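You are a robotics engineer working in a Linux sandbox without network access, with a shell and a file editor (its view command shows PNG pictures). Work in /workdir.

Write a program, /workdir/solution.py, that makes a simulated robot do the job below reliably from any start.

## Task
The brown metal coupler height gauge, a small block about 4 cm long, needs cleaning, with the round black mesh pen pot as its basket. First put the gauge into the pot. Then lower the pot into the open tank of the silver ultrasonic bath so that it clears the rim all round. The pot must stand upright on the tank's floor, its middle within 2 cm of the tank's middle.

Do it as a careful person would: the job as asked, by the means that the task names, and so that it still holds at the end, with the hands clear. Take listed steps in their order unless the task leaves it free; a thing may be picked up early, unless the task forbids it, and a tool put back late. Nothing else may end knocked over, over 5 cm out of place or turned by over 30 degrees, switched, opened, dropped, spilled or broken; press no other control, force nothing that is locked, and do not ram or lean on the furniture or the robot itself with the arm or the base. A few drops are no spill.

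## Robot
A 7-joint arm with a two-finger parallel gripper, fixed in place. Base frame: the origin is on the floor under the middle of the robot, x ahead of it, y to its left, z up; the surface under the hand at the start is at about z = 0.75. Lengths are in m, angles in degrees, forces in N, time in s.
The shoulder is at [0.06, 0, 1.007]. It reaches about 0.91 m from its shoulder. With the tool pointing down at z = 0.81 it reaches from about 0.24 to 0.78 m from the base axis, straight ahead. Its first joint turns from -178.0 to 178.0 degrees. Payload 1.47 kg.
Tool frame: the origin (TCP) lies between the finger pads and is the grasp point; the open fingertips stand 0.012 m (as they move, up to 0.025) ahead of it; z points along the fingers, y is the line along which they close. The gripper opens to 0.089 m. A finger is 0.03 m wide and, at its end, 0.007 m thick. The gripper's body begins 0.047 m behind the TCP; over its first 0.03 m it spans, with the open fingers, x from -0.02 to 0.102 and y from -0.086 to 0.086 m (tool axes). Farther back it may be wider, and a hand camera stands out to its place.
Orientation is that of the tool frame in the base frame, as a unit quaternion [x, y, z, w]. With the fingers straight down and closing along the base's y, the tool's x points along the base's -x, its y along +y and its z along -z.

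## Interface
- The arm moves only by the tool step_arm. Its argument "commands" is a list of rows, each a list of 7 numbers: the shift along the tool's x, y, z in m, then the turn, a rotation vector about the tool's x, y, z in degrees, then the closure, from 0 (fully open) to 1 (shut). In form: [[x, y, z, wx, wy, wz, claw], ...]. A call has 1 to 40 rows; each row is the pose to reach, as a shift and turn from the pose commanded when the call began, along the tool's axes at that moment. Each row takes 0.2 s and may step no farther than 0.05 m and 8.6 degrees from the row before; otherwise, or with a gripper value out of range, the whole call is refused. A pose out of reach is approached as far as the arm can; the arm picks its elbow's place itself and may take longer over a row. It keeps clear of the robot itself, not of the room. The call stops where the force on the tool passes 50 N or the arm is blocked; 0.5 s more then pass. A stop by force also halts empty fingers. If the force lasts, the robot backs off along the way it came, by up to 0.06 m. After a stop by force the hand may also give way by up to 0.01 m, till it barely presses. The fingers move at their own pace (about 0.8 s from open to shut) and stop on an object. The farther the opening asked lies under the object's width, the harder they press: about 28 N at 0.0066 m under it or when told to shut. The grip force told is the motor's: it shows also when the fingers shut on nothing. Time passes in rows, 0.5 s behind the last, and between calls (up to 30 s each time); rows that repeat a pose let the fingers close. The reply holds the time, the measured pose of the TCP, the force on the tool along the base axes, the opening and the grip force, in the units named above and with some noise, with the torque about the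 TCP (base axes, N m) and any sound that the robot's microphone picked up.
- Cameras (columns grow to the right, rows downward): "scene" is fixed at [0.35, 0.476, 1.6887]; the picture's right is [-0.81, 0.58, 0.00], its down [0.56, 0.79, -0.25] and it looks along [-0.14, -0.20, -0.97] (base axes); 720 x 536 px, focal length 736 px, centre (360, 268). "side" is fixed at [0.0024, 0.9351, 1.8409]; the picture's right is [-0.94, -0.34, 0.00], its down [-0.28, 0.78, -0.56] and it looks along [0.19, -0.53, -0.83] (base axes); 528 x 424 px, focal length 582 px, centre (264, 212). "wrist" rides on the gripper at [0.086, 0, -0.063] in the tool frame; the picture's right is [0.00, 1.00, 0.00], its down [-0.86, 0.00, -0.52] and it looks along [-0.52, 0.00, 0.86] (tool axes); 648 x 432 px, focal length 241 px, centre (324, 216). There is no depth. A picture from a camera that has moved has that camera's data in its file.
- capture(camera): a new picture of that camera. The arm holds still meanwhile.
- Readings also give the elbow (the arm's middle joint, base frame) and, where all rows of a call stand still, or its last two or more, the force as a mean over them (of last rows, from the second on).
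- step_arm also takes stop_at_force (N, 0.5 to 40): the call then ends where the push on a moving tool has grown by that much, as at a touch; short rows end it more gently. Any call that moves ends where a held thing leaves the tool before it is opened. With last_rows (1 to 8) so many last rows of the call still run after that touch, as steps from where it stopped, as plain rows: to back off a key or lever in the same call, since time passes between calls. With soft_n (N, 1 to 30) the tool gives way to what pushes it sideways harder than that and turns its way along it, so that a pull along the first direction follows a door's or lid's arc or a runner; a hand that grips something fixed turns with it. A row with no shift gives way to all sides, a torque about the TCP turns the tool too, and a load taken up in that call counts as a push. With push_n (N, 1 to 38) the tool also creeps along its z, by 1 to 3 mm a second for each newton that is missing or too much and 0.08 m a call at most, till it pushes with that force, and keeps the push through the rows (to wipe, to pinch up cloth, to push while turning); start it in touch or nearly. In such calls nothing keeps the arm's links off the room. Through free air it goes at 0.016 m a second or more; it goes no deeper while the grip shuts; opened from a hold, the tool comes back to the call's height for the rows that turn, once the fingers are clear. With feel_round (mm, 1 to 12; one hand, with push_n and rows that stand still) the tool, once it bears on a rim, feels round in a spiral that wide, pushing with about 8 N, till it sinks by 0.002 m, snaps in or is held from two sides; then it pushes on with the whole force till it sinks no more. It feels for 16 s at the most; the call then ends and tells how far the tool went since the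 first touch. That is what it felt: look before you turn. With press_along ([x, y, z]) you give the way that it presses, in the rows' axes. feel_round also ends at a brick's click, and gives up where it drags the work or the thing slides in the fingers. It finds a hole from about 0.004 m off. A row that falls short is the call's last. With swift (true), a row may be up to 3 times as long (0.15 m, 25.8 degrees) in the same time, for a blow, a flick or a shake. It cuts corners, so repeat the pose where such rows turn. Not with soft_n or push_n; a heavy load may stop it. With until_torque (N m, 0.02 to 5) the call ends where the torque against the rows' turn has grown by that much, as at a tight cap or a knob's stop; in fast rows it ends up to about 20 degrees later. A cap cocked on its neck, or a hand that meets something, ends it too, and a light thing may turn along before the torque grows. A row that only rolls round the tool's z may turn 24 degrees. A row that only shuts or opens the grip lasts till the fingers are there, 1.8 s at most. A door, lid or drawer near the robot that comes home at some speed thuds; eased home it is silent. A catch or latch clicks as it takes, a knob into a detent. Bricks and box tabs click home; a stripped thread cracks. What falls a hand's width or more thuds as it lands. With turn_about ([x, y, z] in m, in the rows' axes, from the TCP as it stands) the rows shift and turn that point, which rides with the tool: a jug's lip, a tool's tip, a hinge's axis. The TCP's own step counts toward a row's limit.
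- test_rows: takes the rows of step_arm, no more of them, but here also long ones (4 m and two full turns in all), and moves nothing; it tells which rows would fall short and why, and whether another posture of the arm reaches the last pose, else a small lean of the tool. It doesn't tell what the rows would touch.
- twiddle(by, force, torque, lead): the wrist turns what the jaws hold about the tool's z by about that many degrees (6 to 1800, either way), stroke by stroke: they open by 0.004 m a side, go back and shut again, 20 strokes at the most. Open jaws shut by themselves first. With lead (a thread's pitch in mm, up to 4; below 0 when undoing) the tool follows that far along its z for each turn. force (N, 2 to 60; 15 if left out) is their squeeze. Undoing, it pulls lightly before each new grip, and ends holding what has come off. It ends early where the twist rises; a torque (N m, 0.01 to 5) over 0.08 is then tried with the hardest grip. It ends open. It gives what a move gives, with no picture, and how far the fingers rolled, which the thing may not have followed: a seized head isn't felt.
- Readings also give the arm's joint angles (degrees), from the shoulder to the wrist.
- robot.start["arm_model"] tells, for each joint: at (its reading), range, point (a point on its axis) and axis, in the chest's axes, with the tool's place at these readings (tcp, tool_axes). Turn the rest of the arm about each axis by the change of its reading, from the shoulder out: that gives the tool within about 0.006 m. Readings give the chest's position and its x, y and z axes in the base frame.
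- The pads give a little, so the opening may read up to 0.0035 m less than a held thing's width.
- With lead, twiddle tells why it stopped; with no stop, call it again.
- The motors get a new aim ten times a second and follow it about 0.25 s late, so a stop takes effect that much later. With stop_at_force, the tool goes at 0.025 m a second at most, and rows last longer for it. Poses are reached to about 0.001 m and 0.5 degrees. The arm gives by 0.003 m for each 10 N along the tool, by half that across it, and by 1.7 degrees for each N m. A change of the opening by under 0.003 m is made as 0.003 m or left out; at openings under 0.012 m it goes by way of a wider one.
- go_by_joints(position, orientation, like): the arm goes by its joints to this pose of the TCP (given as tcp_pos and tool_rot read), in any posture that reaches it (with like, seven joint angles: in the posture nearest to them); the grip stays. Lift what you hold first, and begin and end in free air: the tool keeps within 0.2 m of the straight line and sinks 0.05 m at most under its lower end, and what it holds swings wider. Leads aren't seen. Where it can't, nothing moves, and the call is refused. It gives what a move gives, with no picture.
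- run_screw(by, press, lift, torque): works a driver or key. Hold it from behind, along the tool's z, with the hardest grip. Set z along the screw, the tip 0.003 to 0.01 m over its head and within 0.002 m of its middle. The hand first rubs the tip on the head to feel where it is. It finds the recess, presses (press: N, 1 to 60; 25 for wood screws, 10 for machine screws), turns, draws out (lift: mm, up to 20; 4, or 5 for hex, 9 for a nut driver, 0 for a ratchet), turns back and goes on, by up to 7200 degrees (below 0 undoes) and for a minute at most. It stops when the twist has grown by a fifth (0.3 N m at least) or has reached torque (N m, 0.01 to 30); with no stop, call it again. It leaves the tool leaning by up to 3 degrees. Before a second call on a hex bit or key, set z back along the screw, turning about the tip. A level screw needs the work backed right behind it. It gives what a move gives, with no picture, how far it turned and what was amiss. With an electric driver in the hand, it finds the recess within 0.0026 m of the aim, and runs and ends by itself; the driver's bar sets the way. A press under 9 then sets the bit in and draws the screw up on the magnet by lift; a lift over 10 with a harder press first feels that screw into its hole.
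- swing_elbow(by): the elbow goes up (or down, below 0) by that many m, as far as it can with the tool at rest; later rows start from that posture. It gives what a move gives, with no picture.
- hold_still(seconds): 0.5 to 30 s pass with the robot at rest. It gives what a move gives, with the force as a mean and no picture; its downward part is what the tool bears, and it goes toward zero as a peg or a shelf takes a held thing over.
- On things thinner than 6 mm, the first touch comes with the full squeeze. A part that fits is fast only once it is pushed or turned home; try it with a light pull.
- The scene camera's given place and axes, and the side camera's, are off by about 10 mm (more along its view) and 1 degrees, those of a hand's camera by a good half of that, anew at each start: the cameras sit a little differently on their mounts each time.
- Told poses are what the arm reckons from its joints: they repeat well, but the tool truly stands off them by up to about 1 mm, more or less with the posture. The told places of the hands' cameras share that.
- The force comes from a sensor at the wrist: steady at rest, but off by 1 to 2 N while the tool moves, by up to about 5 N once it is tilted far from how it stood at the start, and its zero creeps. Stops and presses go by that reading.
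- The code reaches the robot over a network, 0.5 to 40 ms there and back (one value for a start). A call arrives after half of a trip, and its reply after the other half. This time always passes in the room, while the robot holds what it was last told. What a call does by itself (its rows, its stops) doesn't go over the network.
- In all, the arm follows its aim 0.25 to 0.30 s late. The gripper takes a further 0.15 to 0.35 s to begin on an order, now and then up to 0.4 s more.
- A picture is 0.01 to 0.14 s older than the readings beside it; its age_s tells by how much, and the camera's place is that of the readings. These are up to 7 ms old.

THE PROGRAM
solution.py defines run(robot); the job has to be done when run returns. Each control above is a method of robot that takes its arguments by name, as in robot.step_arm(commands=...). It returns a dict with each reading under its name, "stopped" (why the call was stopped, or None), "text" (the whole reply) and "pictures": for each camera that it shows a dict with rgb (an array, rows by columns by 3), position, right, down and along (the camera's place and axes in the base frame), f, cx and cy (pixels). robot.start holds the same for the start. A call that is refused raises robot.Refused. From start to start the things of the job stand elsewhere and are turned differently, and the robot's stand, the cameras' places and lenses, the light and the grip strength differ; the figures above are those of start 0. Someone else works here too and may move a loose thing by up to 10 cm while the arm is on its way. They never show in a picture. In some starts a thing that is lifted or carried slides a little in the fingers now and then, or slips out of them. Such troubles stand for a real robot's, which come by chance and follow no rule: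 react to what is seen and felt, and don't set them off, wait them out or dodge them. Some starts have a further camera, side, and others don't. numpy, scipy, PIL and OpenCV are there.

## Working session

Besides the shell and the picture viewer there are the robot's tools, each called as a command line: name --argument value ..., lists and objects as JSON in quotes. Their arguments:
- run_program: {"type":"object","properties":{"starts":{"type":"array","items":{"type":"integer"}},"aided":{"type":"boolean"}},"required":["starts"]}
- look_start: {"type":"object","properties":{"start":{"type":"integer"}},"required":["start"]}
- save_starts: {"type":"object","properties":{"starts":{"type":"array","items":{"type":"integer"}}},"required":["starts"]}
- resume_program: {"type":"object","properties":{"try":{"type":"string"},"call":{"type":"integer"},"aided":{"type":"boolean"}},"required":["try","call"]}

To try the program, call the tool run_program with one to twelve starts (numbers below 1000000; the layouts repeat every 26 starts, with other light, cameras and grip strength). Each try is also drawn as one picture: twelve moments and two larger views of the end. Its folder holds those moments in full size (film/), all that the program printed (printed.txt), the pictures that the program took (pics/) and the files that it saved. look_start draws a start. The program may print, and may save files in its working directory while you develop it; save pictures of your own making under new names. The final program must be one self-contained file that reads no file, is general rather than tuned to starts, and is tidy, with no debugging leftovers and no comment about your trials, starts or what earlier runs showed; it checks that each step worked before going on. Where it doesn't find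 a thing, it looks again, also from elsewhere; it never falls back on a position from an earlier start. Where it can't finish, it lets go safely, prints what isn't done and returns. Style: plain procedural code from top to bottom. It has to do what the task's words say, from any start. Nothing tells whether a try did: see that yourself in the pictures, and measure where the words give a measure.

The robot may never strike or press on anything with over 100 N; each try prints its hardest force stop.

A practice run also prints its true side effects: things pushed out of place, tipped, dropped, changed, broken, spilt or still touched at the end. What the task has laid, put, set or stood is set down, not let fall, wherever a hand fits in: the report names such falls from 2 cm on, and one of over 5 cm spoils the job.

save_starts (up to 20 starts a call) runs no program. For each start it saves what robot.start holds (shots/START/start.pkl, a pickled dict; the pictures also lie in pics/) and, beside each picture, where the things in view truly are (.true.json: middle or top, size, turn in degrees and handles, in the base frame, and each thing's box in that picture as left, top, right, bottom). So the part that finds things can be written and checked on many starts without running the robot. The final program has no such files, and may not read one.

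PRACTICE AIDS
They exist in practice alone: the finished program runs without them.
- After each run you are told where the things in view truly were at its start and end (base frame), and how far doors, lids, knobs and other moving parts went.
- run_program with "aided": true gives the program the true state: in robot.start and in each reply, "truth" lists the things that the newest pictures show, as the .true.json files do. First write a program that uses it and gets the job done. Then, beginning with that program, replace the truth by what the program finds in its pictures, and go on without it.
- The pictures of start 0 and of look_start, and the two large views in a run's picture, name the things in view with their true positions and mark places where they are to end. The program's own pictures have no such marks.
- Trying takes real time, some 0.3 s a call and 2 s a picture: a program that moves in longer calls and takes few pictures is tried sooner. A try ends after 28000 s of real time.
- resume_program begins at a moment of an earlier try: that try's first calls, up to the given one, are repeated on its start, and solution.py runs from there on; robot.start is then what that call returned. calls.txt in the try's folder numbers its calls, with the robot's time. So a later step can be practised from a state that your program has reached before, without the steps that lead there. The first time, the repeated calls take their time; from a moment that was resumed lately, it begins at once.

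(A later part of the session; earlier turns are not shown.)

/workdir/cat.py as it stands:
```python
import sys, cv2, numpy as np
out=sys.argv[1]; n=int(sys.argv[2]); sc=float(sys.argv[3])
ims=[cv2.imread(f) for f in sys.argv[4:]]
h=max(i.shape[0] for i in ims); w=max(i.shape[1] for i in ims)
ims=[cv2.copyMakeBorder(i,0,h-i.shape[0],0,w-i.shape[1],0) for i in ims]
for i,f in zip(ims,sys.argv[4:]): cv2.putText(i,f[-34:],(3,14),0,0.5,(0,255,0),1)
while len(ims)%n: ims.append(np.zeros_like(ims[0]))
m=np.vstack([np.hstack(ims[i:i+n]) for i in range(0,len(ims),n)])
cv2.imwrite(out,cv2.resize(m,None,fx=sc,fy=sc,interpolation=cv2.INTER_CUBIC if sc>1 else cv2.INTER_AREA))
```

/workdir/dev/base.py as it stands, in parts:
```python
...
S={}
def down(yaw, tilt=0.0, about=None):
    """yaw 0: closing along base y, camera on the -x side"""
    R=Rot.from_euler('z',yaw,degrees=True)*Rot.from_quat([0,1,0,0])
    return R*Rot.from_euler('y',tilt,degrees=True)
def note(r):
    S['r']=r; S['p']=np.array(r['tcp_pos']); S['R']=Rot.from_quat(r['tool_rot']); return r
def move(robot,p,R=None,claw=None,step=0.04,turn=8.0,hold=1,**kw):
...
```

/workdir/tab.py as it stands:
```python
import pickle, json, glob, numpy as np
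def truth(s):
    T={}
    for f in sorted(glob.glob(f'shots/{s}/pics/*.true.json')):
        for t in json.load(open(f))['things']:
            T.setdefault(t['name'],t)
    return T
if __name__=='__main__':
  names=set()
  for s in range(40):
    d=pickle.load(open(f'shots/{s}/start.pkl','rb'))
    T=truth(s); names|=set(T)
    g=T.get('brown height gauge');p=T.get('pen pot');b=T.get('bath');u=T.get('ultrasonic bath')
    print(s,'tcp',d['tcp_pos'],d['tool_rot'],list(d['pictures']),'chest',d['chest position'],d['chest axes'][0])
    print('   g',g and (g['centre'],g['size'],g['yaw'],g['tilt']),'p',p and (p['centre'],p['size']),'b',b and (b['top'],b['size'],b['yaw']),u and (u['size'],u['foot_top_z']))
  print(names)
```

run_program --starts '[13,14]' --aided true

```text
start 13: the program ran to its end; ended at 30 s after 21 calls; force stops 0; side effects: none; picture: runs/008_start13/film.png
truly, at the start (base frame, m): brown height gauge middle [0.248, 0.553, 0.756], turned -109.0 degrees; pen pot middle [0.255, 0.371, 0.799], turned -7.0 degrees; bath top [0.447, 0.465, 0.81], turned -90.0 degrees; ultrasonic bath middle [0.447, 0.465, 0.84], turned -90.0 degrees; ultrasonic bath power button middle [0.357, 0.37, 0.776], slid to -0.0 (shut 0.0, open 0.002); ultrasonic bath timer knob middle [0.351, 0.431, 0.782], turned to 0.0 degrees (shut 0.0, open 270.0); flat wagon middle [0.16, 0.42, 0.772], turned -90.0 degrees
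truly, at the end (base frame, m): brown height gauge middle [0.258, 0.372, 0.76], turned 8.0 degrees; pen pot middle [0.255, 0.371, 0.799], turned -7.0 degrees; bath top [0.447, 0.465, 0.81], turned -90.0 degrees; ultrasonic bath power button middle [0.357, 0.37, 0.776], slid to -0.0 (shut 0.0, open 0.002); ultrasonic bath timer knob middle [0.351, 0.431, 0.782], turned to 0.0 degrees (shut 0.0, open 270.0); ultrasonic bath middle [0.447, 0.465, 0.84], turned -90.0 degrees; flat wagon middle [0.16, 0.42, 0.772], turned -90.0 degrees; goods van middle [0.16, 0.57, 0.787], turned -90.0 degrees; wheelset middle [0.084, 0.465, 0.768], turned -59.0 degrees; wash bottle middle [0.479, 0.655, 0.855], turned 180.0 degrees; wheelset middle [0.094, 0.524, 0.768], turned -102.0 degrees; wheelset middle [0.086, 0.542, 0.768], turned -86.0 degrees; ultrasonic bath plug middle [0.627, 0.59, 0.86], turned -90.0 degrees; ultrasonic bath cord middle [0.589, 0.584, 0.774]; throttle cord middle [0.425, 0.741, 0.761]; throttle plug middle [0.627, 0.7, 0.86], turned -90.0 degrees
truly, parts that move: ultrasonic bath power button slides from 0 (shut) to 2 (open) mm: -0 at the start, -0 to -0 on the way, -0 at the end; ultrasonic bath timer knob turns from 0 (shut) to 270 (open) degrees: 0 at the start, 0 to 0 on the way, 0 at the end; throttle power key slides from 0 (shut) to 2 (open) mm: -0 at the start, -0 to -0 on the way, -0 at the end; direction slider slides from 0 (shut) to 18 (open) mm: 18 at the start, 18 to 18 on the way, 18 at the end; goods van axle turns from 0 (shut) to 360 (open) degrees: -0 at the start, -0 to -0 on the way, -0 at the end; goods van axle turns from 0 (shut) to 360 (open) degrees: -0 at the start, -0 to -0 on the way, -0 at the end; flat wagon axle turns from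 0 (shut) to 360 (open) degrees: -0 at the start, -0 to -0 on the way, -0 at the end; flat wagon axle turns from 0 (shut) to 360 (open) degrees: -0 at the start, -0 to -0 on the way, -0 at the end
z [('brown', [0.248, 0.553, 0.756], -109.0, 0, [0.75, 0.763]), ('pen p', [0.255, 0.371, 0.799], -7.0, 0, [0.75, 0.848])]
shut 11.5 [0.2496, 0.5563, 0.7805] F [0.0, 0.0, -0.2] w 0.0105 28.6 
lift 14.2 [0.2501, 0.5571, 0.9206] F [-0.1, 0.2, -0.2] w 0.0105 27.7 
lifted [('brown', [0.25, 0.554, 0.896], -109.0, 1, [0.89, 0.903]), ('pen p', [0.255, 0.371, 0.799], -7.0, 0, [0.75, 0.848])]
over 17.8 [0.2534, 0.3698, 0.9188] F [-0.6, -0.4, -0.5] w 0.0105 28.1 
over [('brown', [0.257, 0.369, 0.895], 0.0, 1, [0.888, 0.901]), ('pen p', [0.255, 0.371, 0.799], -7.0, 0, [0.75, 0.848])]
in 19.2 [0.2549, 0.3716, 0.8902] F [-0.1, 0.1, -0.1] w 0.0105 28.1 
in 22.7 [0.2549, 0.3712, 0.8225] F [0.0, 0.1, -0.2] w 0.0105 27.8 
in [('brown', [0.259, 0.371, 0.798], 0.0, 0, [0.792, 0.805]), ('pen p', [0.255, 0.371, 0.799], -7.0, 0, [0.75, 0.848])]
rel 24.9 [0.2549, 0.3712, 0.8225] F [0.0, 0.1, -0.2] w 0.0183 0.2 
.3, -115.9]
elbow: [0.1, 0.063, 1.295]
joints allow a turn about the tool's z of: [290.0, -60.0]
chest position: [0.0001, 0.0002, 1.007]
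chest axes: [[1.0, 0.0, 0.0], [0.0, 1.0, 0.0], [0.0, 0.0, 1.0]]
released [('brown', [0.258, 0.372, 0.76], 8.0, 0, [0.754, 0.767]), ('pen p', [0.255, 0.371, 0.799], -7.0, 0, [0.75, 0.848])]
up 26.0 [0.2558, 0.3705, 0.8899] F [-0.1, 0.0, -0.2] w 0.0183 0.2 
up [('brown', [0.258, 0.372, 0.76], 8.0, 0, [0.754, 0.767]), ('pen p', [0.255, 0.371, 0.799], -7.0, 0, [0.75, 0.848])]
up 27.8 [0.2549, 0.3714, 0.8899] F [-0.1, 0.1, -0.1] w 0.0887 0.1 
up [('brown', [0.258, 0.372, 0.76], 8.0, 0, [0.754, 0.767]), ('pen p', [0.255, 0.371, 0.799], -7.0, 0, [0.75, 0.848])]
up 29.9 [0.3356, 0.3702, 0.9594] F [-0.2, 0.2, 0.0] w 0.0887 0.0 
up [('brown', [0.258, 0.372, 0.76], 8.0, 0, [0.754, 0.767]), ('pen p', [0.255, 0.371, 0.799], -7.0, 0, [0.75, 0.848])]

start 14: the program ran to its end; ended at 27 s after 21 calls; force stops 0; side effects: none; picture: runs/008_start14/film.png
truly, at the start (base frame, m): brown height gauge middle [0.265, 0.559, 0.756], turned 114.0 degrees; pen pot middle [0.253, 0.376, 0.799], turned -168.0 degrees; bath top [0.447, 0.465, 0.81], turned -90.0 degrees; track rubber middle [-0.13, 0.46, 0.76], turned -75.0 degrees; wheelset middle [0.084, 0.465, 0.768], turned -59.0 degrees; wheelset middle [0.086, 0.542, 0.768], turned -86.0 degrees; wheelset middle [0.094, 0.524, 0.768], turned -102.0 degrees; open wagon middle [0.01, 0.68, 0.785], turned -90.0 degrees; flat wagon middle [0.16, 0.42, 0.772], turned -90.0 degrees; goods van middle [0.16, 0.57, 0.787], turned -90.0 degrees; direction slider middle [0.101, 0.76, 0.815], slid to 0.018 (shut 0.0, open 0.018)
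truly, at the end (base frame, m): brown height gauge middle [0.249, 0.376, 0.76], turned 178.0 degrees; pen pot middle [0.253, 0.376, 0.799], turned -168.0 degrees; bath top [0.447, 0.465, 0.81], turned -90.0 degrees; ultrasonic bath power button middle [0.357, 0.37, 0.776], slid to -0.0 (shut 0.0, open 0.002); ultrasonic bath timer knob middle [0.351, 0.431, 0.782], turned to 0.0 degrees (shut 0.0, open 270.0); ultrasonic bath middle [0.447, 0.465, 0.84], turned -90.0 degrees; flat wagon middle [0.16, 0.42, 0.772], turned -90.0 degrees; goods van middle [0.16, 0.57, 0.787], turned -90.0 degrees; wheelset middle [0.084, 0.465, 0.768], turned -59.0 degrees; wash bottle middle [0.479, 0.655, 0.855], turned 180.0 degrees; wheelset middle [0.094, 0.524, 0.768], turned -102.0 degrees; wheelset middle [0.086, 0.542, 0.768], turned -86.0 degrees; ultrasonic bath plug middle [0.627, 0.59, 0.86], turned -90.0 degrees; ultrasonic bath cord middle [0.589, 0.584, 0.774]; throttle cord middle [0.425, 0.741, 0.761]
truly, parts that move: direction slider slides from 0 (shut) to 18 (open) mm: 18 at the start, 18 to 18 on the way, 18 at the end; throttle power key slides from 0 (shut) to 2 (open) mm: -0 at the start, -0 to -0 on the way, -0 at the end; ultrasonic bath timer knob turns from 0 (shut) to 270 (open) degrees: 0 at the start, 0 to 0 on the way, 0 at the end; ultrasonic bath power button slides from 0 (shut) to 2 (open) mm: -0 at the start, -0 to -0 on the way, -0 at the end; label printer power button slides from 0 (shut) to 2 (open) mm: -0 at the start, -0 to -0 on the way, -0 at the end; flat wagon axle turns from 0 (shut) to 360 (open) degrees: -0 at the start, -0 to -0 on the way, -0 at the end
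z [('brown', [0.265, 0.559, 0.756], 114.0, 0, [0.75, 0.763]), ('pen p', [0.253, 0.376, 0.799], -168.0, 0, [0.75, 0.848])]
shut 10.3 [0.2672, 0.5561, 0.7803] F [-0.2, 0.3, 0.7] w 0.0104 28.3 
lift 13.0 [0.2663, 0.5551, 0.9194] F [0.2, 0.2, 0.1] w 0.0104 28.2 
lifted [('brown', [0.265, 0.559, 0.896], 114.0, 1, [0.889, 0.902]), ('pen p', [0.253, 0.376, 0.799], -168.0, 0, [0.75, 0.848])]
over 16.2 [0.2535, 0.376, 0.92] F [0.0, 0.0, 0.0] w 0.0104 27.9 
over [('brown', [0.249, 0.376, 0.896], -180.0, 1, [0.89, 0.903]), ('pen p', [0.253, 0.376, 0.799], -168.0, 0, [0.75, 0.848])]
in 17.7 [0.2526, 0.3759, 0.8899] F [0.3, 0.3, -0.1] w 0.0104 28.3 
in 20.1 [0.2529, 0.3759, 0.8417] F [0.2, 0.5, 0.3] w 0.0 20.8 stopped in row 11: the held thing left the tool; the command
in [('brown', [0.249, 0.376, 0.76], 178.0, 0, [0.754, 0.767]), ('pen p', [0.253, 0.376, 0.799], -168.0, 0, [0.75, 0.848])]
rel 22.3 [0.253, 0.3759, 0.8417] F [0.0, 0.3, 0.4] w 0.0079 0.1 
-117.4]
elbow: [0.0869, 0.0579, 1.2981]
joints allow a turn about the tool's z of: [290.0, -50.0]
chest position: [0.0, -0.0001, 1.0068]
chest axes: [[1.0, 0.0, 0.0], [0.0, 1.0, 0.0], [0.0, 0.0, 1.0]]
released [('brown', [0.249, 0.376, 0.76], 178.0, 0, [0.754, 0.767]), ('pen p', [0.253, 0.376, 0.799], -168.0, 0, [0.75, 0.848])]
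up 23.4 [0.2528, 0.376, 0.8903] F [0.5, 0.0, 0.0] w 0.0079 0.1 
up [('brown', [0.249, 0.376, 0.76], 178.0, 0, [0.754, 0.767]), ('pen p', [0.253, 0.376, 0.799], -168.0, 0, [0.75, 0.848])]
up 25.2 [0.2528, 0.3759, 0.8893] F [0.0, 0.3, 0.0] w 0.0887 0.1 
up [('brown', [0.249, 0.376, 0.76], 178.0, 0, [0.754, 0.767]), ('pen p', [0.253, 0.376, 0.799], -168.0, 0, [0.75, 0.848])]
up 27.3 [0.3328, 0.376, 0.96] F [-0.3, 0.5, 0.0] w 0.0887 0.0 
up [('brown', [0.249, 0.376, 0.76], 178.0, 0, [0.754, 0.767]), ('pen p', [0.253, 0.376, 0.799], -168.0, 0, [0.75, 0.848])]
```

```bash
cd /workdir; for d in $(ls -d runs/* | tail -2); do cut -c1-170 $d/printed.txt | grep -v chest; done; python3 cat.py m1.png 3 1 $(for d in $(ls -d runs/* | tail -2); do ls $d/pics/*wrist.png | tail -6; done)
```

```text
z [('brown', [0.248, 0.553, 0.756], -109.0, 0, [0.75, 0.763]), ('pen p', [0.255, 0.371, 0.799], -7.0, 0, [0.75, 0.848])]
shut 11.5 [0.2496, 0.5563, 0.7805] F [0.0, 0.0, -0.2] w 0.0105 28.6 
lift 14.2 [0.2501, 0.5571, 0.9206] F [-0.1, 0.2, -0.2] w 0.0105 27.7 
lifted [('brown', [0.25, 0.554, 0.896], -109.0, 1, [0.89, 0.903]), ('pen p', [0.255, 0.371, 0.799], -7.0, 0, [0.75, 0.848])]
over 17.8 [0.2534, 0.3698, 0.9188] F [-0.6, -0.4, -0.5] w 0.0105 28.1 
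over [('brown', [0.257, 0.369, 0.895], 0.0, 1, [0.888, 0.901]), ('pen p', [0.255, 0.371, 0.799], -7.0, 0, [0.75, 0.848])]
in 19.2 [0.2549, 0.3716, 0.8902] F [-0.1, 0.1, -0.1] w 0.0105 28.1 
in 22.7 [0.2549, 0.3712, 0.8225] F [0.0, 0.1, -0.2] w 0.0105 27.8 
in [('brown', [0.259, 0.371, 0.798], 0.0, 0, [0.792, 0.805]), ('pen p', [0.255, 0.371, 0.799], -7.0, 0, [0.75, 0.848])]
rel 24.9 [0.2549, 0.3712, 0.8225] F [0.0, 0.1, -0.2] w 0.0183 0.2 
.3, -115.9]
elbow: [0.1, 0.063, 1.295]
joints allow a turn about the tool's z of: [290.0, -60.0]
released [('brown', [0.258, 0.372, 0.76], 8.0, 0, [0.754, 0.767]), ('pen p', [0.255, 0.371, 0.799], -7.0, 0, [0.75, 0.848])]
up 26.0 [0.2558, 0.3705, 0.8899] F [-0.1, 0.0, -0.2] w 0.0183 0.2 
up [('brown', [0.258, 0.372, 0.76], 8.0, 0, [0.754, 0.767]), ('pen p', [0.255, 0.371, 0.799], -7.0, 0, [0.75, 0.848])]
up 27.8 [0.2549, 0.3714, 0.8899] F [-0.1, 0.1, -0.1] w 0.0887 0.1 
up [('brown', [0.258, 0.372, 0.76], 8.0, 0, [0.754, 0.767]), ('pen p', [0.255, 0.371, 0.799], -7.0, 0, [0.75, 0.848])]
up 29.9 [0.3356, 0.3702, 0.9594] F [-0.2, 0.2, 0.0] w 0.0887 0.0 
up [('brown', [0.258, 0.372, 0.76], 8.0, 0, [0.754, 0.767]), ('pen p', [0.255, 0.371, 0.799], -7.0, 0, [0.75, 0.848])]
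z [('brown', [0.265, 0.559, 0.756], 114.0, 0, [0.75, 0.763]), ('pen p', [0.253, 0.376, 0.799], -168.0, 0, [0.75, 0.848])]
shut 10.3 [0.2672, 0.5561, 0.7803] F [-0.2, 0.3, 0.7] w 0.0104 28.3 
lift 13.0 [0.2663, 0.5551, 0.9194] F [0.2, 0.2, 0.1] w 0.0104 28.2 
lifted [('brown', [0.265, 0.559, 0.896], 114.0, 1, [0.889, 0.902]), ('pen p', [0.253, 0.376, 0.799], -168.0, 0, [0.75, 0.848])]
over 16.2 [0.2535, 0.376, 0.92] F [0.0, 0.0, 0.0] w 0.0104 27.9 
over [('brown', [0.249, 0.376, 0.896], -180.0, 1, [0.89, 0.903]), ('pen p', [0.253, 0.376, 0.799], -168.0, 0, [0.75, 0.848])]
in 17.7 [0.2526, 0.3759, 0.8899] F [0.3, 0.3, -0.1] w 0.0104 28.3 
in 20.1 [0.2529, 0.3759, 0.8417] F [0.2, 0.5, 0.3] w 0.0 20.8 stopped in row 11: the held thing left the tool; the command
in [('brown', [0.249, 0.376, 0.76], 178.0, 0, [0.754, 0.767]), ('pen p', [0.253, 0.376, 0.799], -168.0, 0, [0.75, 0.848])]
rel 22.3 [0.253, 0.3759, 0.8417] F [0.0, 0.3, 0.4] w 0.0079 0.1 
-117.4]
elbow: [0.0869, 0.0579, 1.2981]
joints allow a turn about the tool's z of: [290.0, -50.0]
released [('brown', [0.249, 0.376, 0.76], 178.0, 0, [0.754, 0.767]), ('pen p', [0.253, 0.376, 0.799], -168.0, 0, [0.75, 0.848])]
up 23.4 [0.2528, 0.376, 0.8903] F [0.5, 0.0, 0.0] w 0.0079 0.1 
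up [('brown', [0.249, 0.376, 0.76], 178.0, 0, [0.754, 0.767]), ('pen p', [0.253, 0.376, 0.799], -168.0, 0, [0.75, 0.848])]
up 25.2 [0.2528, 0.3759, 0.8893] F [0.0, 0.3, 0.0] w 0.0887 0.1 
up [('brown', [0.249, 0.376, 0.76], 178.0, 0, [0.754, 0.767]), ('pen p', [0.253, 0.376, 0.799], -168.0, 0, [0.75, 0.848])]
up 27.3 [0.3328, 0.376, 0.96] F [-0.3, 0.5, 0.0] w 0.0887 0.0 
up [('brown', [0.249, 0.376, 0.76], 178.0, 0, [0.754, 0.767]), ('pen p', [0.253, 0.376, 0.799], -168.0, 0, [0.75, 0.848])]
```

View /workdir/m1.png

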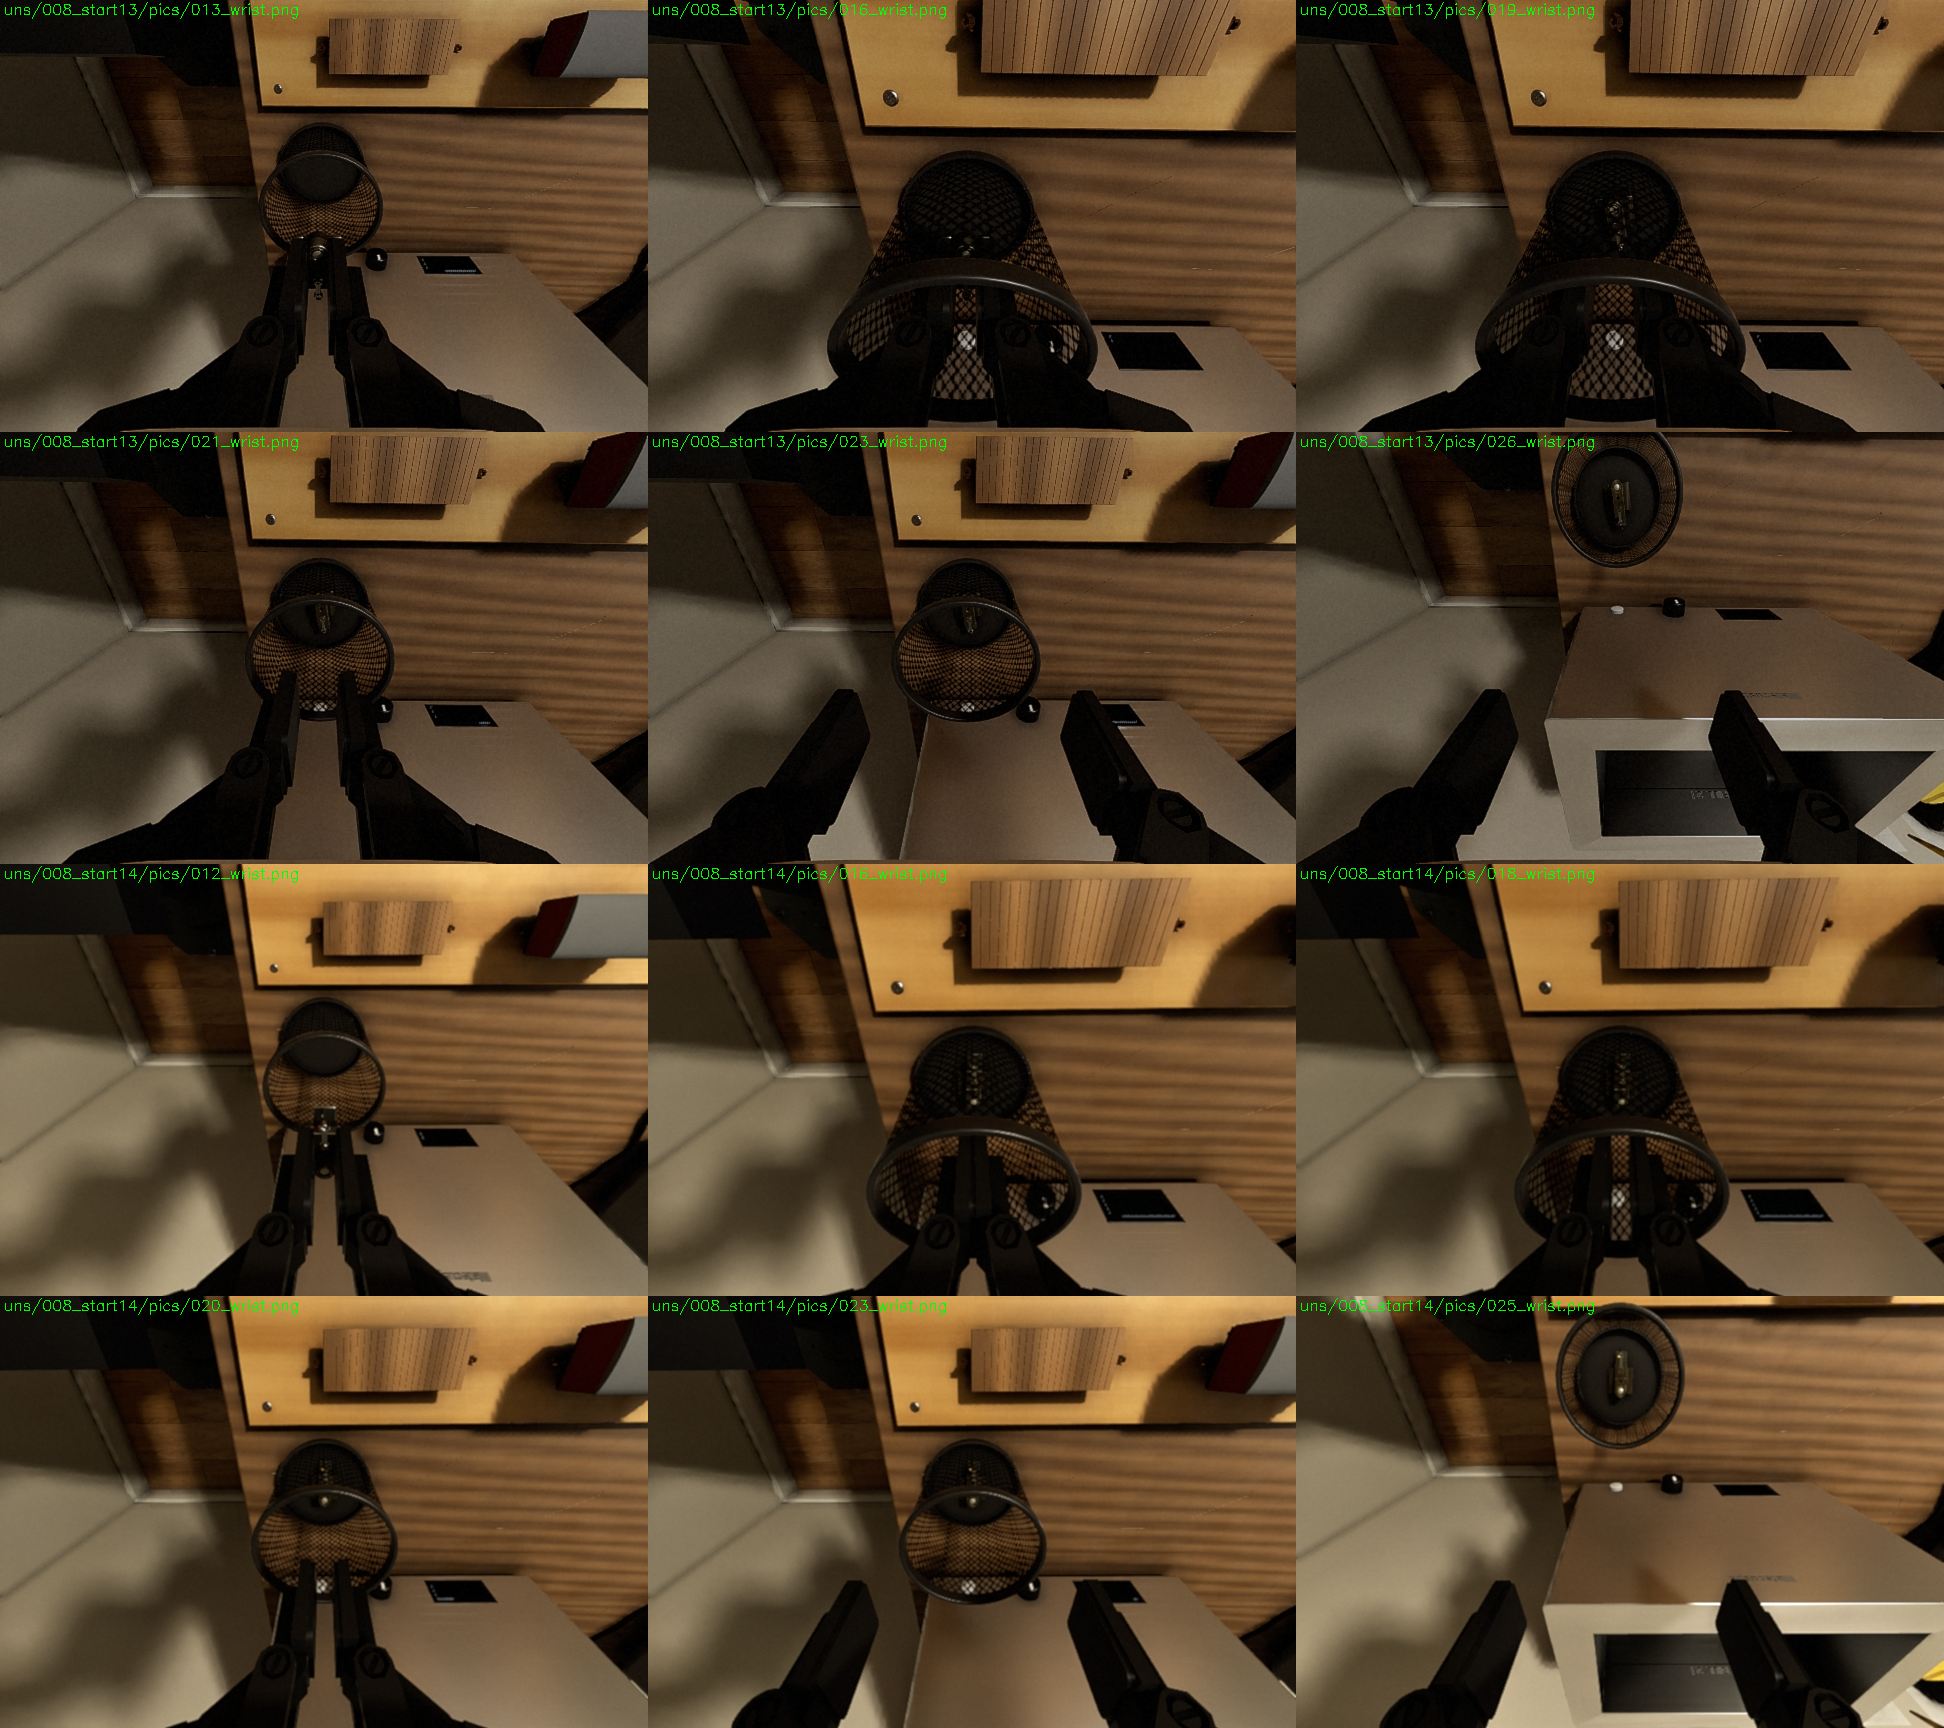

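```bash
cd /workdir; cat > dev/e6.py <<'E'
def run(robot):
    note(robot.start); S['claw']=0
    for rows in ([[0,0,0.1,0,0,0,0]],[[0,0,0.1,0,0,0,0],[-0.3,0.4,0.1,0,0,0,0]],[[0,0,0,0,0,-40,0],[0,0,0,0,0,-100,0]],[[0,0,0,0,0,100,0],[0,0,0,0,0,200,0],[0,0,0,0,0,280,0]]):
        r=robot.test_rows(commands=rows); print(r)
    r=move(robot,[0.5,0.55,1.06],down(0)); print(r['text'])
    r=move(robot,[0.3,0.4,1.06],down(80)); print(r['text'])
    r=move(robot,[0.3,0.4,1.06],down(0)); print(r['text'])
    print(robot.hold_still(seconds=1))
    print([a for a in dir(robot) if not a.startswith('_')])
E
cat dev/base.py dev/e6.py > solution.py
```

```text
(no output)
```

run_program --starts '[3]'

```text
start 3: the program ran to its end; ended at 10 s after 8 calls; force stops 0; side effects: none; picture: runs/009_start3/film.png
truly, at the start (base frame, m): brown height gauge middle [0.318, 0.625, 0.756], turned -78.0 degrees; pen pot middle [0.319, 0.437, 0.799], turned -141.0 degrees; bath top [0.497, 0.515, 0.81], turned -90.0 degrees; ultrasonic bath power button middle [0.407, 0.42, 0.776], slid to -0.0 (shut 0.0, open 0.002); flat wagon middle [0.21, 0.47, 0.772], turned -90.0 degrees; ultrasonic bath timer knob middle [0.401, 0.481, 0.782], turned to 0.0 degrees (shut 0.0, open 270.0); ultrasonic bath middle [0.497, 0.515, 0.84], turned -90.0 degrees; wheelset middle [0.134, 0.515, 0.768], turned -59.0 degrees; goods van middle [0.21, 0.62, 0.787], turned -90.0 degrees; wheelset middle [0.144, 0.574, 0.768], turned -102.0 degrees; wheelset middle [0.136, 0.592, 0.768], turned -86.0 degrees
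truly, at the end (base frame, m): brown height gauge middle [0.318, 0.625, 0.756], turned -78.0 degrees; pen pot middle [0.319, 0.437, 0.799], turned -141.0 degrees; bath top [0.497, 0.515, 0.81], turned -90.0 degrees; ultrasonic bath power button middle [0.407, 0.42, 0.776], slid to -0.0 (shut 0.0, open 0.002); ultrasonic bath timer knob middle [0.401, 0.481, 0.782], turned to 0.0 degrees (shut 0.0, open 270.0); flat wagon middle [0.21, 0.47, 0.772], turned -90.0 degrees; ultrasonic bath middle [0.497, 0.515, 0.84], turned -90.0 degrees; wheelset middle [0.134, 0.515, 0.768], turned -59.0 degrees; goods van middle [0.21, 0.62, 0.787], turned -90.0 degrees; wheelset middle [0.144, 0.574, 0.768], turned -102.0 degrees; wheelset middle [0.136, 0.592, 0.768], turned -86.0 degrees; wash bottle middle [0.529, 0.705, 0.855], turned 180.0 degrees
truly, parts that move: ultrasonic bath power button slides from 0 (shut) to 2 (open) mm: -0 at the start, -0 to -0 on the way, -0 at the end; ultrasonic bath timer knob turns from 0 (shut) to 270 (open) degrees: 0 at the start, 0 to 0 on the way, 0 at the end
ry row is in reach': '', 'pictures': {}}
{'stopped': None, 'text': 'every row is in reach', 'every row is in reach': '', 'pictures': {}}
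time_s: 2.3
tcp_pos: [0.4641, 0.5092, 1.0622]
tool_rot: [0.0, 1.0, 0.001, 0.0]
ft_force: [-0.3, 0.2, 0.0]
ft_torque: [-0.04, -0.04, 0.0]
gripper_width: 0.0888
grasp_force: 0.1
joint angles: [51.3, 50.0, 0.9, 26.7, -0.7, 103.2, -128.2]
elbow: [0.2209, 0.2021, 1.155]
out of reach, approached as far as the arm can: row 8 (row 8: the arm is stretched; short by 0.018 m and 0.0 degrees)
joints allow a turn about the tool's z of: [310.0, -50.0]
chest position: [0.0001, 0.0001, 1.0069]
chest axes: [[1.0, 0.0, 0.0], [0.0, 1.0, 0.0], [0.0, 0.0, 1.0]]
time_s: 5.5
tcp_pos: [0.3003, 0.3996, 1.0604]
tool_rot: [-0.643, 0.765, -0.001, 0.0]
ft_force: [0.2, 0.4, 0.1]
ft_torque: [-0.06, 0.03, 0.0]
gripper_width: 0.0888
grasp_force: 0.0
joint angles: [-24.2, 33.6, 104.3, 102.6, -32.6, 87.3, -175.4]
elbow: [0.2192, -0.0161, 1.2581]
joints allow a turn about the tool's z of: [360.0, -20.0]
chest position: [0.0001, 0.0001, 1.0069]
chest axes: [[1.0, 0.0, 0.0], [0.0, 1.0, 0.0], [0.0, 0.0, 1.0]]
time_s: 8.4
tcp_pos: [0.2995, 0.4003, 1.0603]
tool_rot: [0.001, 1.0, 0.0, -0.001]
ft_force: [-0.1, 0.3, -0.1]
ft_torque: [-0.04, -0.02, -0.01]
gripper_width: 0.0888
grasp_force: 0.0
joint angles: [-33.4, 17.7, 102.9, 103.9, -17.4, 80.7, -106.9]
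elbow: [0.153, 0.0002, 1.2901]
joints allow a turn about the tool's z of: [290.0, -100.0]
chest position: [0.0001, 0.0001, 1.0069]
chest axes: [[1.0, 0.0, 0.0], [0.0, 1.0, 0.0], [0.0, 0.0, 1.0]]
{'stopped': None, 'text': 'time_s: 9.9\ntcp_pos: [0.2996, 0.4003, 1.0604]\ntool_rot: [0.0, 1.0, 0.0, -0.001]\nft_force: [-0.2, 0.3, -0.1]\nmean force: [-0.09, 0.31, -0.07]\nft_torque: [-0.04, -0.03, -0.01]\ngripper_width: 0.0888\ngrasp_force: 0.0\njoint angles: [-33.4, 17.8, 102.9, 103.9, -17.4, 80.7, -107.0]\nelbow: [0.153, 0.0002, 1.2901]\nchest position: [0.0001, 0.0001, 1.0069]\nchest axes: [[1.0, 0.0, 0.0], [0.0, 1.0, 0.0], [0.0, 0.0, 1.0]]', 'time_s': 9.9, 'tcp_pos': [0.2996, 0.4003, 1.0604], 'tool_rot': [0.0, 1.0, 0.0, -0.001], 'ft_force': [-0.2, 0.3, -0.1], 'mean force': [-0.09, 0.31, -0.07], 'ft_torque': [-0.04, -0.03, -0.01], 'gripper_width': 0.0888, 'grasp_force': 0.0, 'joint angles': [-33.4, 17.8, 102.9, 103.9, -17.4, 80.7, -107.0], 'elbow': [0.153, 0.0002, 1.2901], 'chest position': [0.0001, 0.0001, 1.0069], 'chest axes': [[1.0, 0.0, 0.0], [0.0, 1.0, 0.0], [0.0, 0.0, 1.0]], 'pictures': {}}
['Refused', 'start']
```

```bash
cd /workdir; cat > dev/a_motion.py <<'E'
"""Put the height gauge into the mesh pot, then stand the pot in the tank of the ultrasonic bath.

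A pose is an array [x, y, z, yaw, lean_x, lean_y]: the TCP, the hand's turn about the vertical
(0: fingers closing along y, camera on the -x side) and how far the fingers point towards +x and +y.
The bath is (x, y, yaw), its own x running across the tank, away from its front panel.
"""
import cv2
import numpy as np
from scipy.optimize import least_squares
from scipy.spatial.transform import Rotation

TABLE = 0.75
BATH_HALF, TANK_HALF = np.array([0.088, 0.135]), np.array([0.060, 0.107])
BATH_TOP, TANK_FLOOR = TABLE + 0.18, TABLE + 0.06
POT_RADIUS, POT_HEIGHT = 0.040, 0.098
GAUGE_LENGTH, GAUGE_WIDTH = 0.037, 0.022
SHOULDER, STRETCH = np.array([0.06, 0.0, 1.007]), 0.640
FULL_OPENING = 0.0887

state = {}


# ---------------------------------------------------------------- geometry

def turn2(yaw):
    c, s = np.cos(np.radians(yaw)), np.sin(np.radians(yaw))
    return np.array([[c, -s], [s, c]])


def rotation(pose):
    """The tool's orientation for one pose or an array of poses."""
    yaw, lean_x, lean_y = np.radians(np.asarray(pose)[..., 3:]).T
    zero = np.zeros_like(yaw)
    return (Rotation.from_rotvec(np.stack([lean_y, -lean_x, zero], -1))
            * Rotation.from_rotvec(np.stack([zero, zero, yaw], -1)) * Rotation.from_quat([0, 1, 0, 0]))


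def bearing(place):
    return np.degrees(np.arctan2(place[1] - SHOULDER[1], place[0] - SHOULDER[0]))


def make_pose(place, yaw, pitch=0.0, roll=0.0):
    """Pitch leans the fingers away from the camera, roll along their closing line.
    The yaw is wound into the range of the last joint."""
    top = bearing(place)
    return np.array([*place, top - (top - yaw) % 360, *(turn2(yaw) @ [pitch, roll])])


def raised(pose, by):
    return pose + np.array([0, 0, by, 0, 0, 0])


def in_reach(pose):
    axis = rotation(pose).apply([0, 0, 1])
    wrist = pose[:3] - 0.247 * axis - SHOULDER
    along = wrist @ axis
    return np.hypot(np.linalg.norm(wrist - along * axis) - 0.076, along) <= STRETCH


def wrist_is_free(pose):
    return 20 <= bearing(pose) - pose[3] <= 340


def leaned_into_reach(pose):
    """The pose, with the fingers pointed outwards as far as it takes to reach it."""
    pose = np.array(pose, float)
    for _ in range(60):
        if in_reach(pose):
            break
        pose[4:] += turn2(bearing(pose)) @ [0.5, 0]
    return pose


def link_angle(opening):
    return np.arccos((opening / 2 - 0.009) / 0.055)


def tip_ahead(opening):
    return 0.055 * np.sin(link_angle(opening)) - 0.030


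def hand_boxes(opening):
    """The hand as boxes (x0, x1, y0, y1, z0, z1) in the tool frame; the camera's two come last."""
    half, tip = opening / 2, tip_ahead(opening)
    angle = link_angle(opening) - np.radians(27.5)
    knuckle_y, knuckle_z = 0.035 + 0.055 * np.cos(angle), 0.055 * np.sin(angle) - 0.091
    finger = [(-0.016, 0.016, half, half + 0.007, tip - 0.010, tip),
              (-0.016, 0.016, half, half + 0.014, tip - 0.040, tip - 0.010),
              (-0.015, 0.015, half, half + 0.024, tip - 0.072, tip - 0.040),
              (-0.008, 0.008, half + 0.02, half + 0.036, tip - 0.072, tip - 0.050),
              (-0.008, 0.008, 0.045, knuckle_y, knuckle_z - 0.020, knuckle_z + 0.010)]
    return (finger + [(a, b, -d, -c, e, f) for a, b, c, d, e, f in finger]
            + [(-0.028, 0.028, -0.052, 0.052, -0.080, -0.047), (-0.037, 0.037, -0.050, 0.050, -0.180, -0.080),
               (-0.056, -0.030, -0.018, 0.018, -0.123, -0.083),
               (0.035, 0.080, -0.006, 0.006, -0.125, -0.085), (0.074, 0.110, -0.015, 0.015, -0.098, -0.063)])


def box_points(box, spacing):
    """Points on the edges of a box."""
    axes = [np.linspace(a, b, 2 + int((b - a) / spacing)) for a, b in zip(box[::2], box[1::2])]
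    grid = np.stack(np.meshgrid(*axes, indexing="ij"), -1).reshape(-1, 3)
    on_face = np.isclose(grid, box[::2]) | np.isclose(grid, box[1::2])
    return grid[on_face.sum(1) >= 2]


def circle(radius, z, count):
    angle = np.arange(count) * 2 * np.pi / count
    return np.stack([radius * np.cos(angle), radius * np.sin(angle), np.full(count, z)], -1)


def hand_points(opening):
    wrist = circle(0.115, -0.21, 24)
    return np.vstack([box_points(box, 0.012) for box in hand_boxes(opening)] + [wrist])


def placed(points, poses):
    """Tool-frame points in the base frame, for each of the poses."""
    poses = np.atleast_2d(poses)
    return points @ rotation(poses).as_matrix().transpose(0, 2, 1) + poses[:, None, :3]


def outside_rectangle(local, half):
    over = np.abs(local) - half
    return np.linalg.norm(np.maximum(over, 0), axis=-1) + np.minimum(over.max(-1), 0)


def outside_prism(beside, above):
    return np.hypot(np.maximum(beside, 0), np.maximum(above, 0)) + np.minimum(np.maximum(beside, above), 0)


def in_bath_frame(xy):
    return (np.asarray(xy) - state["bath"][:2]) @ turn2(state["bath"][2])


def clearance(points, with_pot=True):
    """The least distance from each set of points to the bath, its controls, the bottle and the pot."""
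    xy, z, bath = points[..., :2], points[..., 2], state["bath"]
    local = in_bath_frame(xy)
    wall = np.maximum(outside_rectangle(local, BATH_HALF), -outside_rectangle(local, TANK_HALF))
    gap = outside_prism(wall, z - BATH_TOP)
    posts = [(bath[:2] + turn2(bath[2]) @ [-0.094, -0.034], 0.014, TABLE + 0.045),
             (bath[:2] + turn2(bath[2]) @ [-0.086, -0.095], 0.008, TABLE + 0.035)]
    if state.get("bottle") is not None:
        posts += [(state["bottle"], 0.042, TABLE + 0.15), (state["bottle"], 0.030, TABLE + 0.215)]
    if with_pot and state.get("pot") is not None:
        posts.append((state["pot"][:2], POT_RADIUS, state["pot"][2] + POT_HEIGHT))
    for middle, radius, top in posts:
        gap = np.minimum(gap, outside_prism(np.linalg.norm(xy - middle, axis=-1) - radius, z - top))
    return gap.min(-1)


# ---------------------------------------------------------------- moving

def note(reading):
    """Keep the newest readings, and the pose that they tell."""
    measured = Rotation.from_quat(reading["tool_rot"])
    axis = measured.apply([0, 0, 1])
    lean = axis[:2] / max(np.linalg.norm(axis[:2]), 1e-9) * np.degrees(np.arccos(np.clip(-axis[2], -1, 1)))
    pose = np.array([*reading["tcp_pos"], 0, *lean])
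    yaw = np.degrees((rotation(pose).inv() * measured).as_rotvec()[2]) * -1
    by_joint = bearing(pose) - 180 - reading["joint angles"][6]
    pose[3] = by_joint + (yaw - by_joint + 180) % 360 - 180
    state.update(pose=pose, opening=reading["gripper_width"], stopped=reading["stopped"])


def line(start, goal, step):
    change = np.abs(goal - start)
    count = int(max(np.linalg.norm(change[:3]) / step, (change[3] + np.linalg.norm(change[4:])) / 6)) + 1
    return [leaned_into_reach(start + (goal - start) * k / count) for k in range(1, count + 1)]


def follow(poses, **options):
    """Go through the poses; False if a touch, a block or a lost load ended the move."""
    for first in range(0, len(poses), 24):
        part = np.array(poses[first:first + 24])
        back = rotation(state["pose"]).inv()
        rows = np.column_stack([back.apply(part[:, :3] - state["pose"][:3]),
                                np.degrees((back * rotation(part)).as_rotvec()), np.full(len(part), state["claw"])])
        note(state["robot"].step_arm(commands=np.vstack([rows, rows[-1]]).tolist(), **options))
        if state["stopped"]:
            return False
    return True


def move(goal, step=0.03):
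    return follow(line(state["pose"], goal, step))


def feel_towards(goal, force=3.0):
    """Creep to the goal; False if something was touched on the way."""
    return follow(line(state["pose"], goal, 0.004), stop_at_force=force)


def set_fingers(opening):
    state["claw"] = float(np.clip(1 - opening / FULL_OPENING, 0, 1))
    note(state["robot"].step_arm(commands=[[0, 0, 0, 0, 0, 0, state["claw"]]] * 2))


def travel(goal, load=None, step=0.035, lowest=0.0, margin=0.02):
    """Go up, across at the lowest height at which hand and load are clear, and down to the goal."""
    start, points = state["pose"], hand_points(state["opening"])
    if load is not None:
        points = np.vstack([points, load])
    height = max(start[2], goal[2], lowest)
    while True:
        up, over = raised(start, height - start[2]), raised(goal, height - goal[2])
        across = line(up, over, step)
        if height > 1.07 or clearance(placed(points, line(up, over, 0.012))).min() >= margin:
            return follow(line(start, up, step) + across + line(over, goal, step))
        height += 0.01


# ---------------------------------------------------------------- choosing grips

def best_pose(options, opening, low_around=None, with_pot=True):
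    """Of (pose, cost) options the cheapest, counting lack of room as cost; with its clearance."""
    options = [(pose, cost) for pose, cost in options if wrist_is_free(pose) and in_reach(pose)]
    if not options:
        return None, -1.0
    poses, costs = np.array([pose for pose, _ in options]), np.array([cost for _, cost in options])
    points = placed(hand_points(opening), poses)
    room = clearance(points, with_pot)
    if low_around is not None:
        away = np.linalg.norm(points[..., :2] - low_around[:2], axis=-1)
        over_clutter = outside_prism(0.055 - away, points[..., 2] - TABLE - 0.058).min(-1)
        room = np.minimum(room, over_clutter + 0.014)
    costs = (costs + 150 * np.maximum(0.02 - room, 0) + 1500 * np.maximum(0.009 - room, 0)
             + np.abs(poses[:, 3] - state["pose"][3]) / 400)
    best = np.argmin(costs)
    return poses[best], room[best]


def pose_at_gauge(gauge, yaw, pitch, roll, opening, height):
    """The pose that puts the pads beside the gauge, with their lowest corner at that height."""
    pose = make_pose([gauge[0], gauge[1], 0], yaw, pitch, roll)
    turn = rotation(pose)
    tips = turn.apply([0, 0, tip_ahead(opening)])
    dip = 0.016 * np.sin(np.radians(abs(pitch))) + 0.008 * np.sin(np.radians(abs(roll)))
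    pose[:2] += turn2(yaw) @ [np.clip(pitch / 16, -1, 1) * 0.007, 0] - tips[:2]
    pose[2] = TABLE + height + dip - tips[2]
    return pose


def narrow_grip(gauge):
    """A grip across the gauge's column, above its foot: the hand then fits deep into the pot."""
    options = [(pose_at_gauge(gauge, gauge[2] + flip + off, pitch, roll, 0.034, 0.005),
                abs(off) / 10 + abs(pitch) / 12 + abs(roll) / 6)
               for flip in (0, 180) for off in (0, -8, 8, -16, 16)
               for pitch in (0, -6, 6, -12, 12, -18, 18) for roll in (0, -5, 5, -10, 10)]
    return best_pose(options, 0.034, gauge)


def fetching_grip(gauge):
    """A grip from any side, to take the gauge out of a corner."""
    options = [(pose_at_gauge(gauge, gauge[2] + off, pitch, 0, 0.052, 0.002),
                abs(np.sin(np.radians(2 * off))) / 2 + abs(pitch) / 20)
               for off in range(0, 360, 6) for pitch in range(-30, 31, 5)]
    return best_pose(options, 0.052, gauge)
E
cat > dev/simplan.py <<'E'
import sys,time; sys.path.insert(0,'/workdir')
exec(open('/workdir/dev/a_motion.py').read())
from tab import truth
for s in range(26):
    T=truth(s); T.update(truth(s+26) if s<14 else {})
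    g=T['brown height gauge'];p=T['pen pot'];b=T['bath']; fw=T.get('goods van') 
    state['bath']=np.array([*b['top'][:2],b['yaw']+90]); state['pot']=np.array([*p['centre'][:2],TABLE]); state['pose']=np.zeros(6)
    state['bottle']=np.array([fw['centre'][0]+0.305,fw['centre'][1]+0.085]) if fw else None
    G=np.array([*g['centre'][:2],g['yaw']]); t=time.time()
    a,ra=narrow_grip(G); f,rf=fetching_grip(G)
    loc=lambda q: None if q is None else np.round([ (q[3]-G[2]+90)%180-90,*(q[4:]@turn2(q[3]))])
    print(s,'narrow',loc(a),round(ra*1000),'fetch',loc(f),round(rf*1000),round(time.time()-t,2),len(hand_points(0.03)))
E
python3 dev/simplan.py
```

```text
0 narrow [8. 0. 0.] 13 fetch [-90.   5.  -0.] 9 0.26 532
1 narrow [ 8. 18. -0.] 9 fetch [48. 10.  0.] 9 0.26 532
2 narrow [16. 12.  5.] 9 fetch [-90.   5.   0.] 9 0.21 532
3 narrow [0. 0. 0.] 15 fetch [-90.  -5.  -0.] 9 0.2 532
4 narrow [-0. -6. -0.] 15 fetch [-0. -5. -0.] 9 0.13 532
5 narrow [0. 0. 0.] 14 fetch [ 0.  5. -0.] 9 0.25 532
6 narrow [0. 0. 0.] 15 fetch [ 0. -5.  0.] 9 0.26 532
7 narrow [0. 0. 0.] 15 fetch [-90.  -5.  -0.] 9 0.25 532
8 narrow [0. 0. 0.] 15 fetch [-90.   5.  -0.] 9 0.17 532
9 narrow [-0.  6.  0.] 14 fetch [-0.  5.  0.] 9 0.22 532
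10 narrow [ 0. 12.  0.] 14 fetch [ 0. 10.  0.] 9 0.22 532
11 narrow [ -8.  18. -10.] -2 fetch [90.  5. -0.] 9 0.22 532
12 narrow [ 0.  6. 10.] 7 fetch [ 36. -20.   0.] 8 0.11 532
13 narrow [0. 0. 0.] 15 fetch [-90.  -5.   0.] 9 0.21 532
14 narrow [0. 0. 0.] 15 fetch [-90.  -5.  -0.] 9 0.25 532
15 narrow [ 0. 18. 10.] 6 fetch [ 0. 20.  0.] 6 0.24 532
16 narrow [8. 6. 5.] 11 fetch [-90. -10.   0.] 9 0.11 532
17 narrow [-16.  18.   0.] 10 fetch [-90.   5.   0.] 9 0.25 532
18 narrow [ 0. 12. -0.] 13 fetch [84. 10.  0.] 9 0.22 532
19 narrow [ 0. -0. 10.] 8 fetch [24. 15.  0.] 8 0.23 532
20 narrow [0. 0. 0.] 15 fetch [ 0. -5. -0.] 9 0.22 532
21 narrow [ 0. 12. -0.] 14 fetch [ 0. 10.  0.] 9 0.13 532
22 narrow [ 0. -6.  0.] 15 fetch [ 0. -5.  0.] 9 0.12 532
23 narrow [-16. -18.  10.] -5 fetch [-78.  15.  -0.] 3 0.22 532
24 narrow [ 0.  6. -0.] 15 fetch [ 0.  5. -0.] 9 0.2 532
25 narrow [0. 0. 0.] 15 fetch [0. 5. 0.] 9 0.22 532
```

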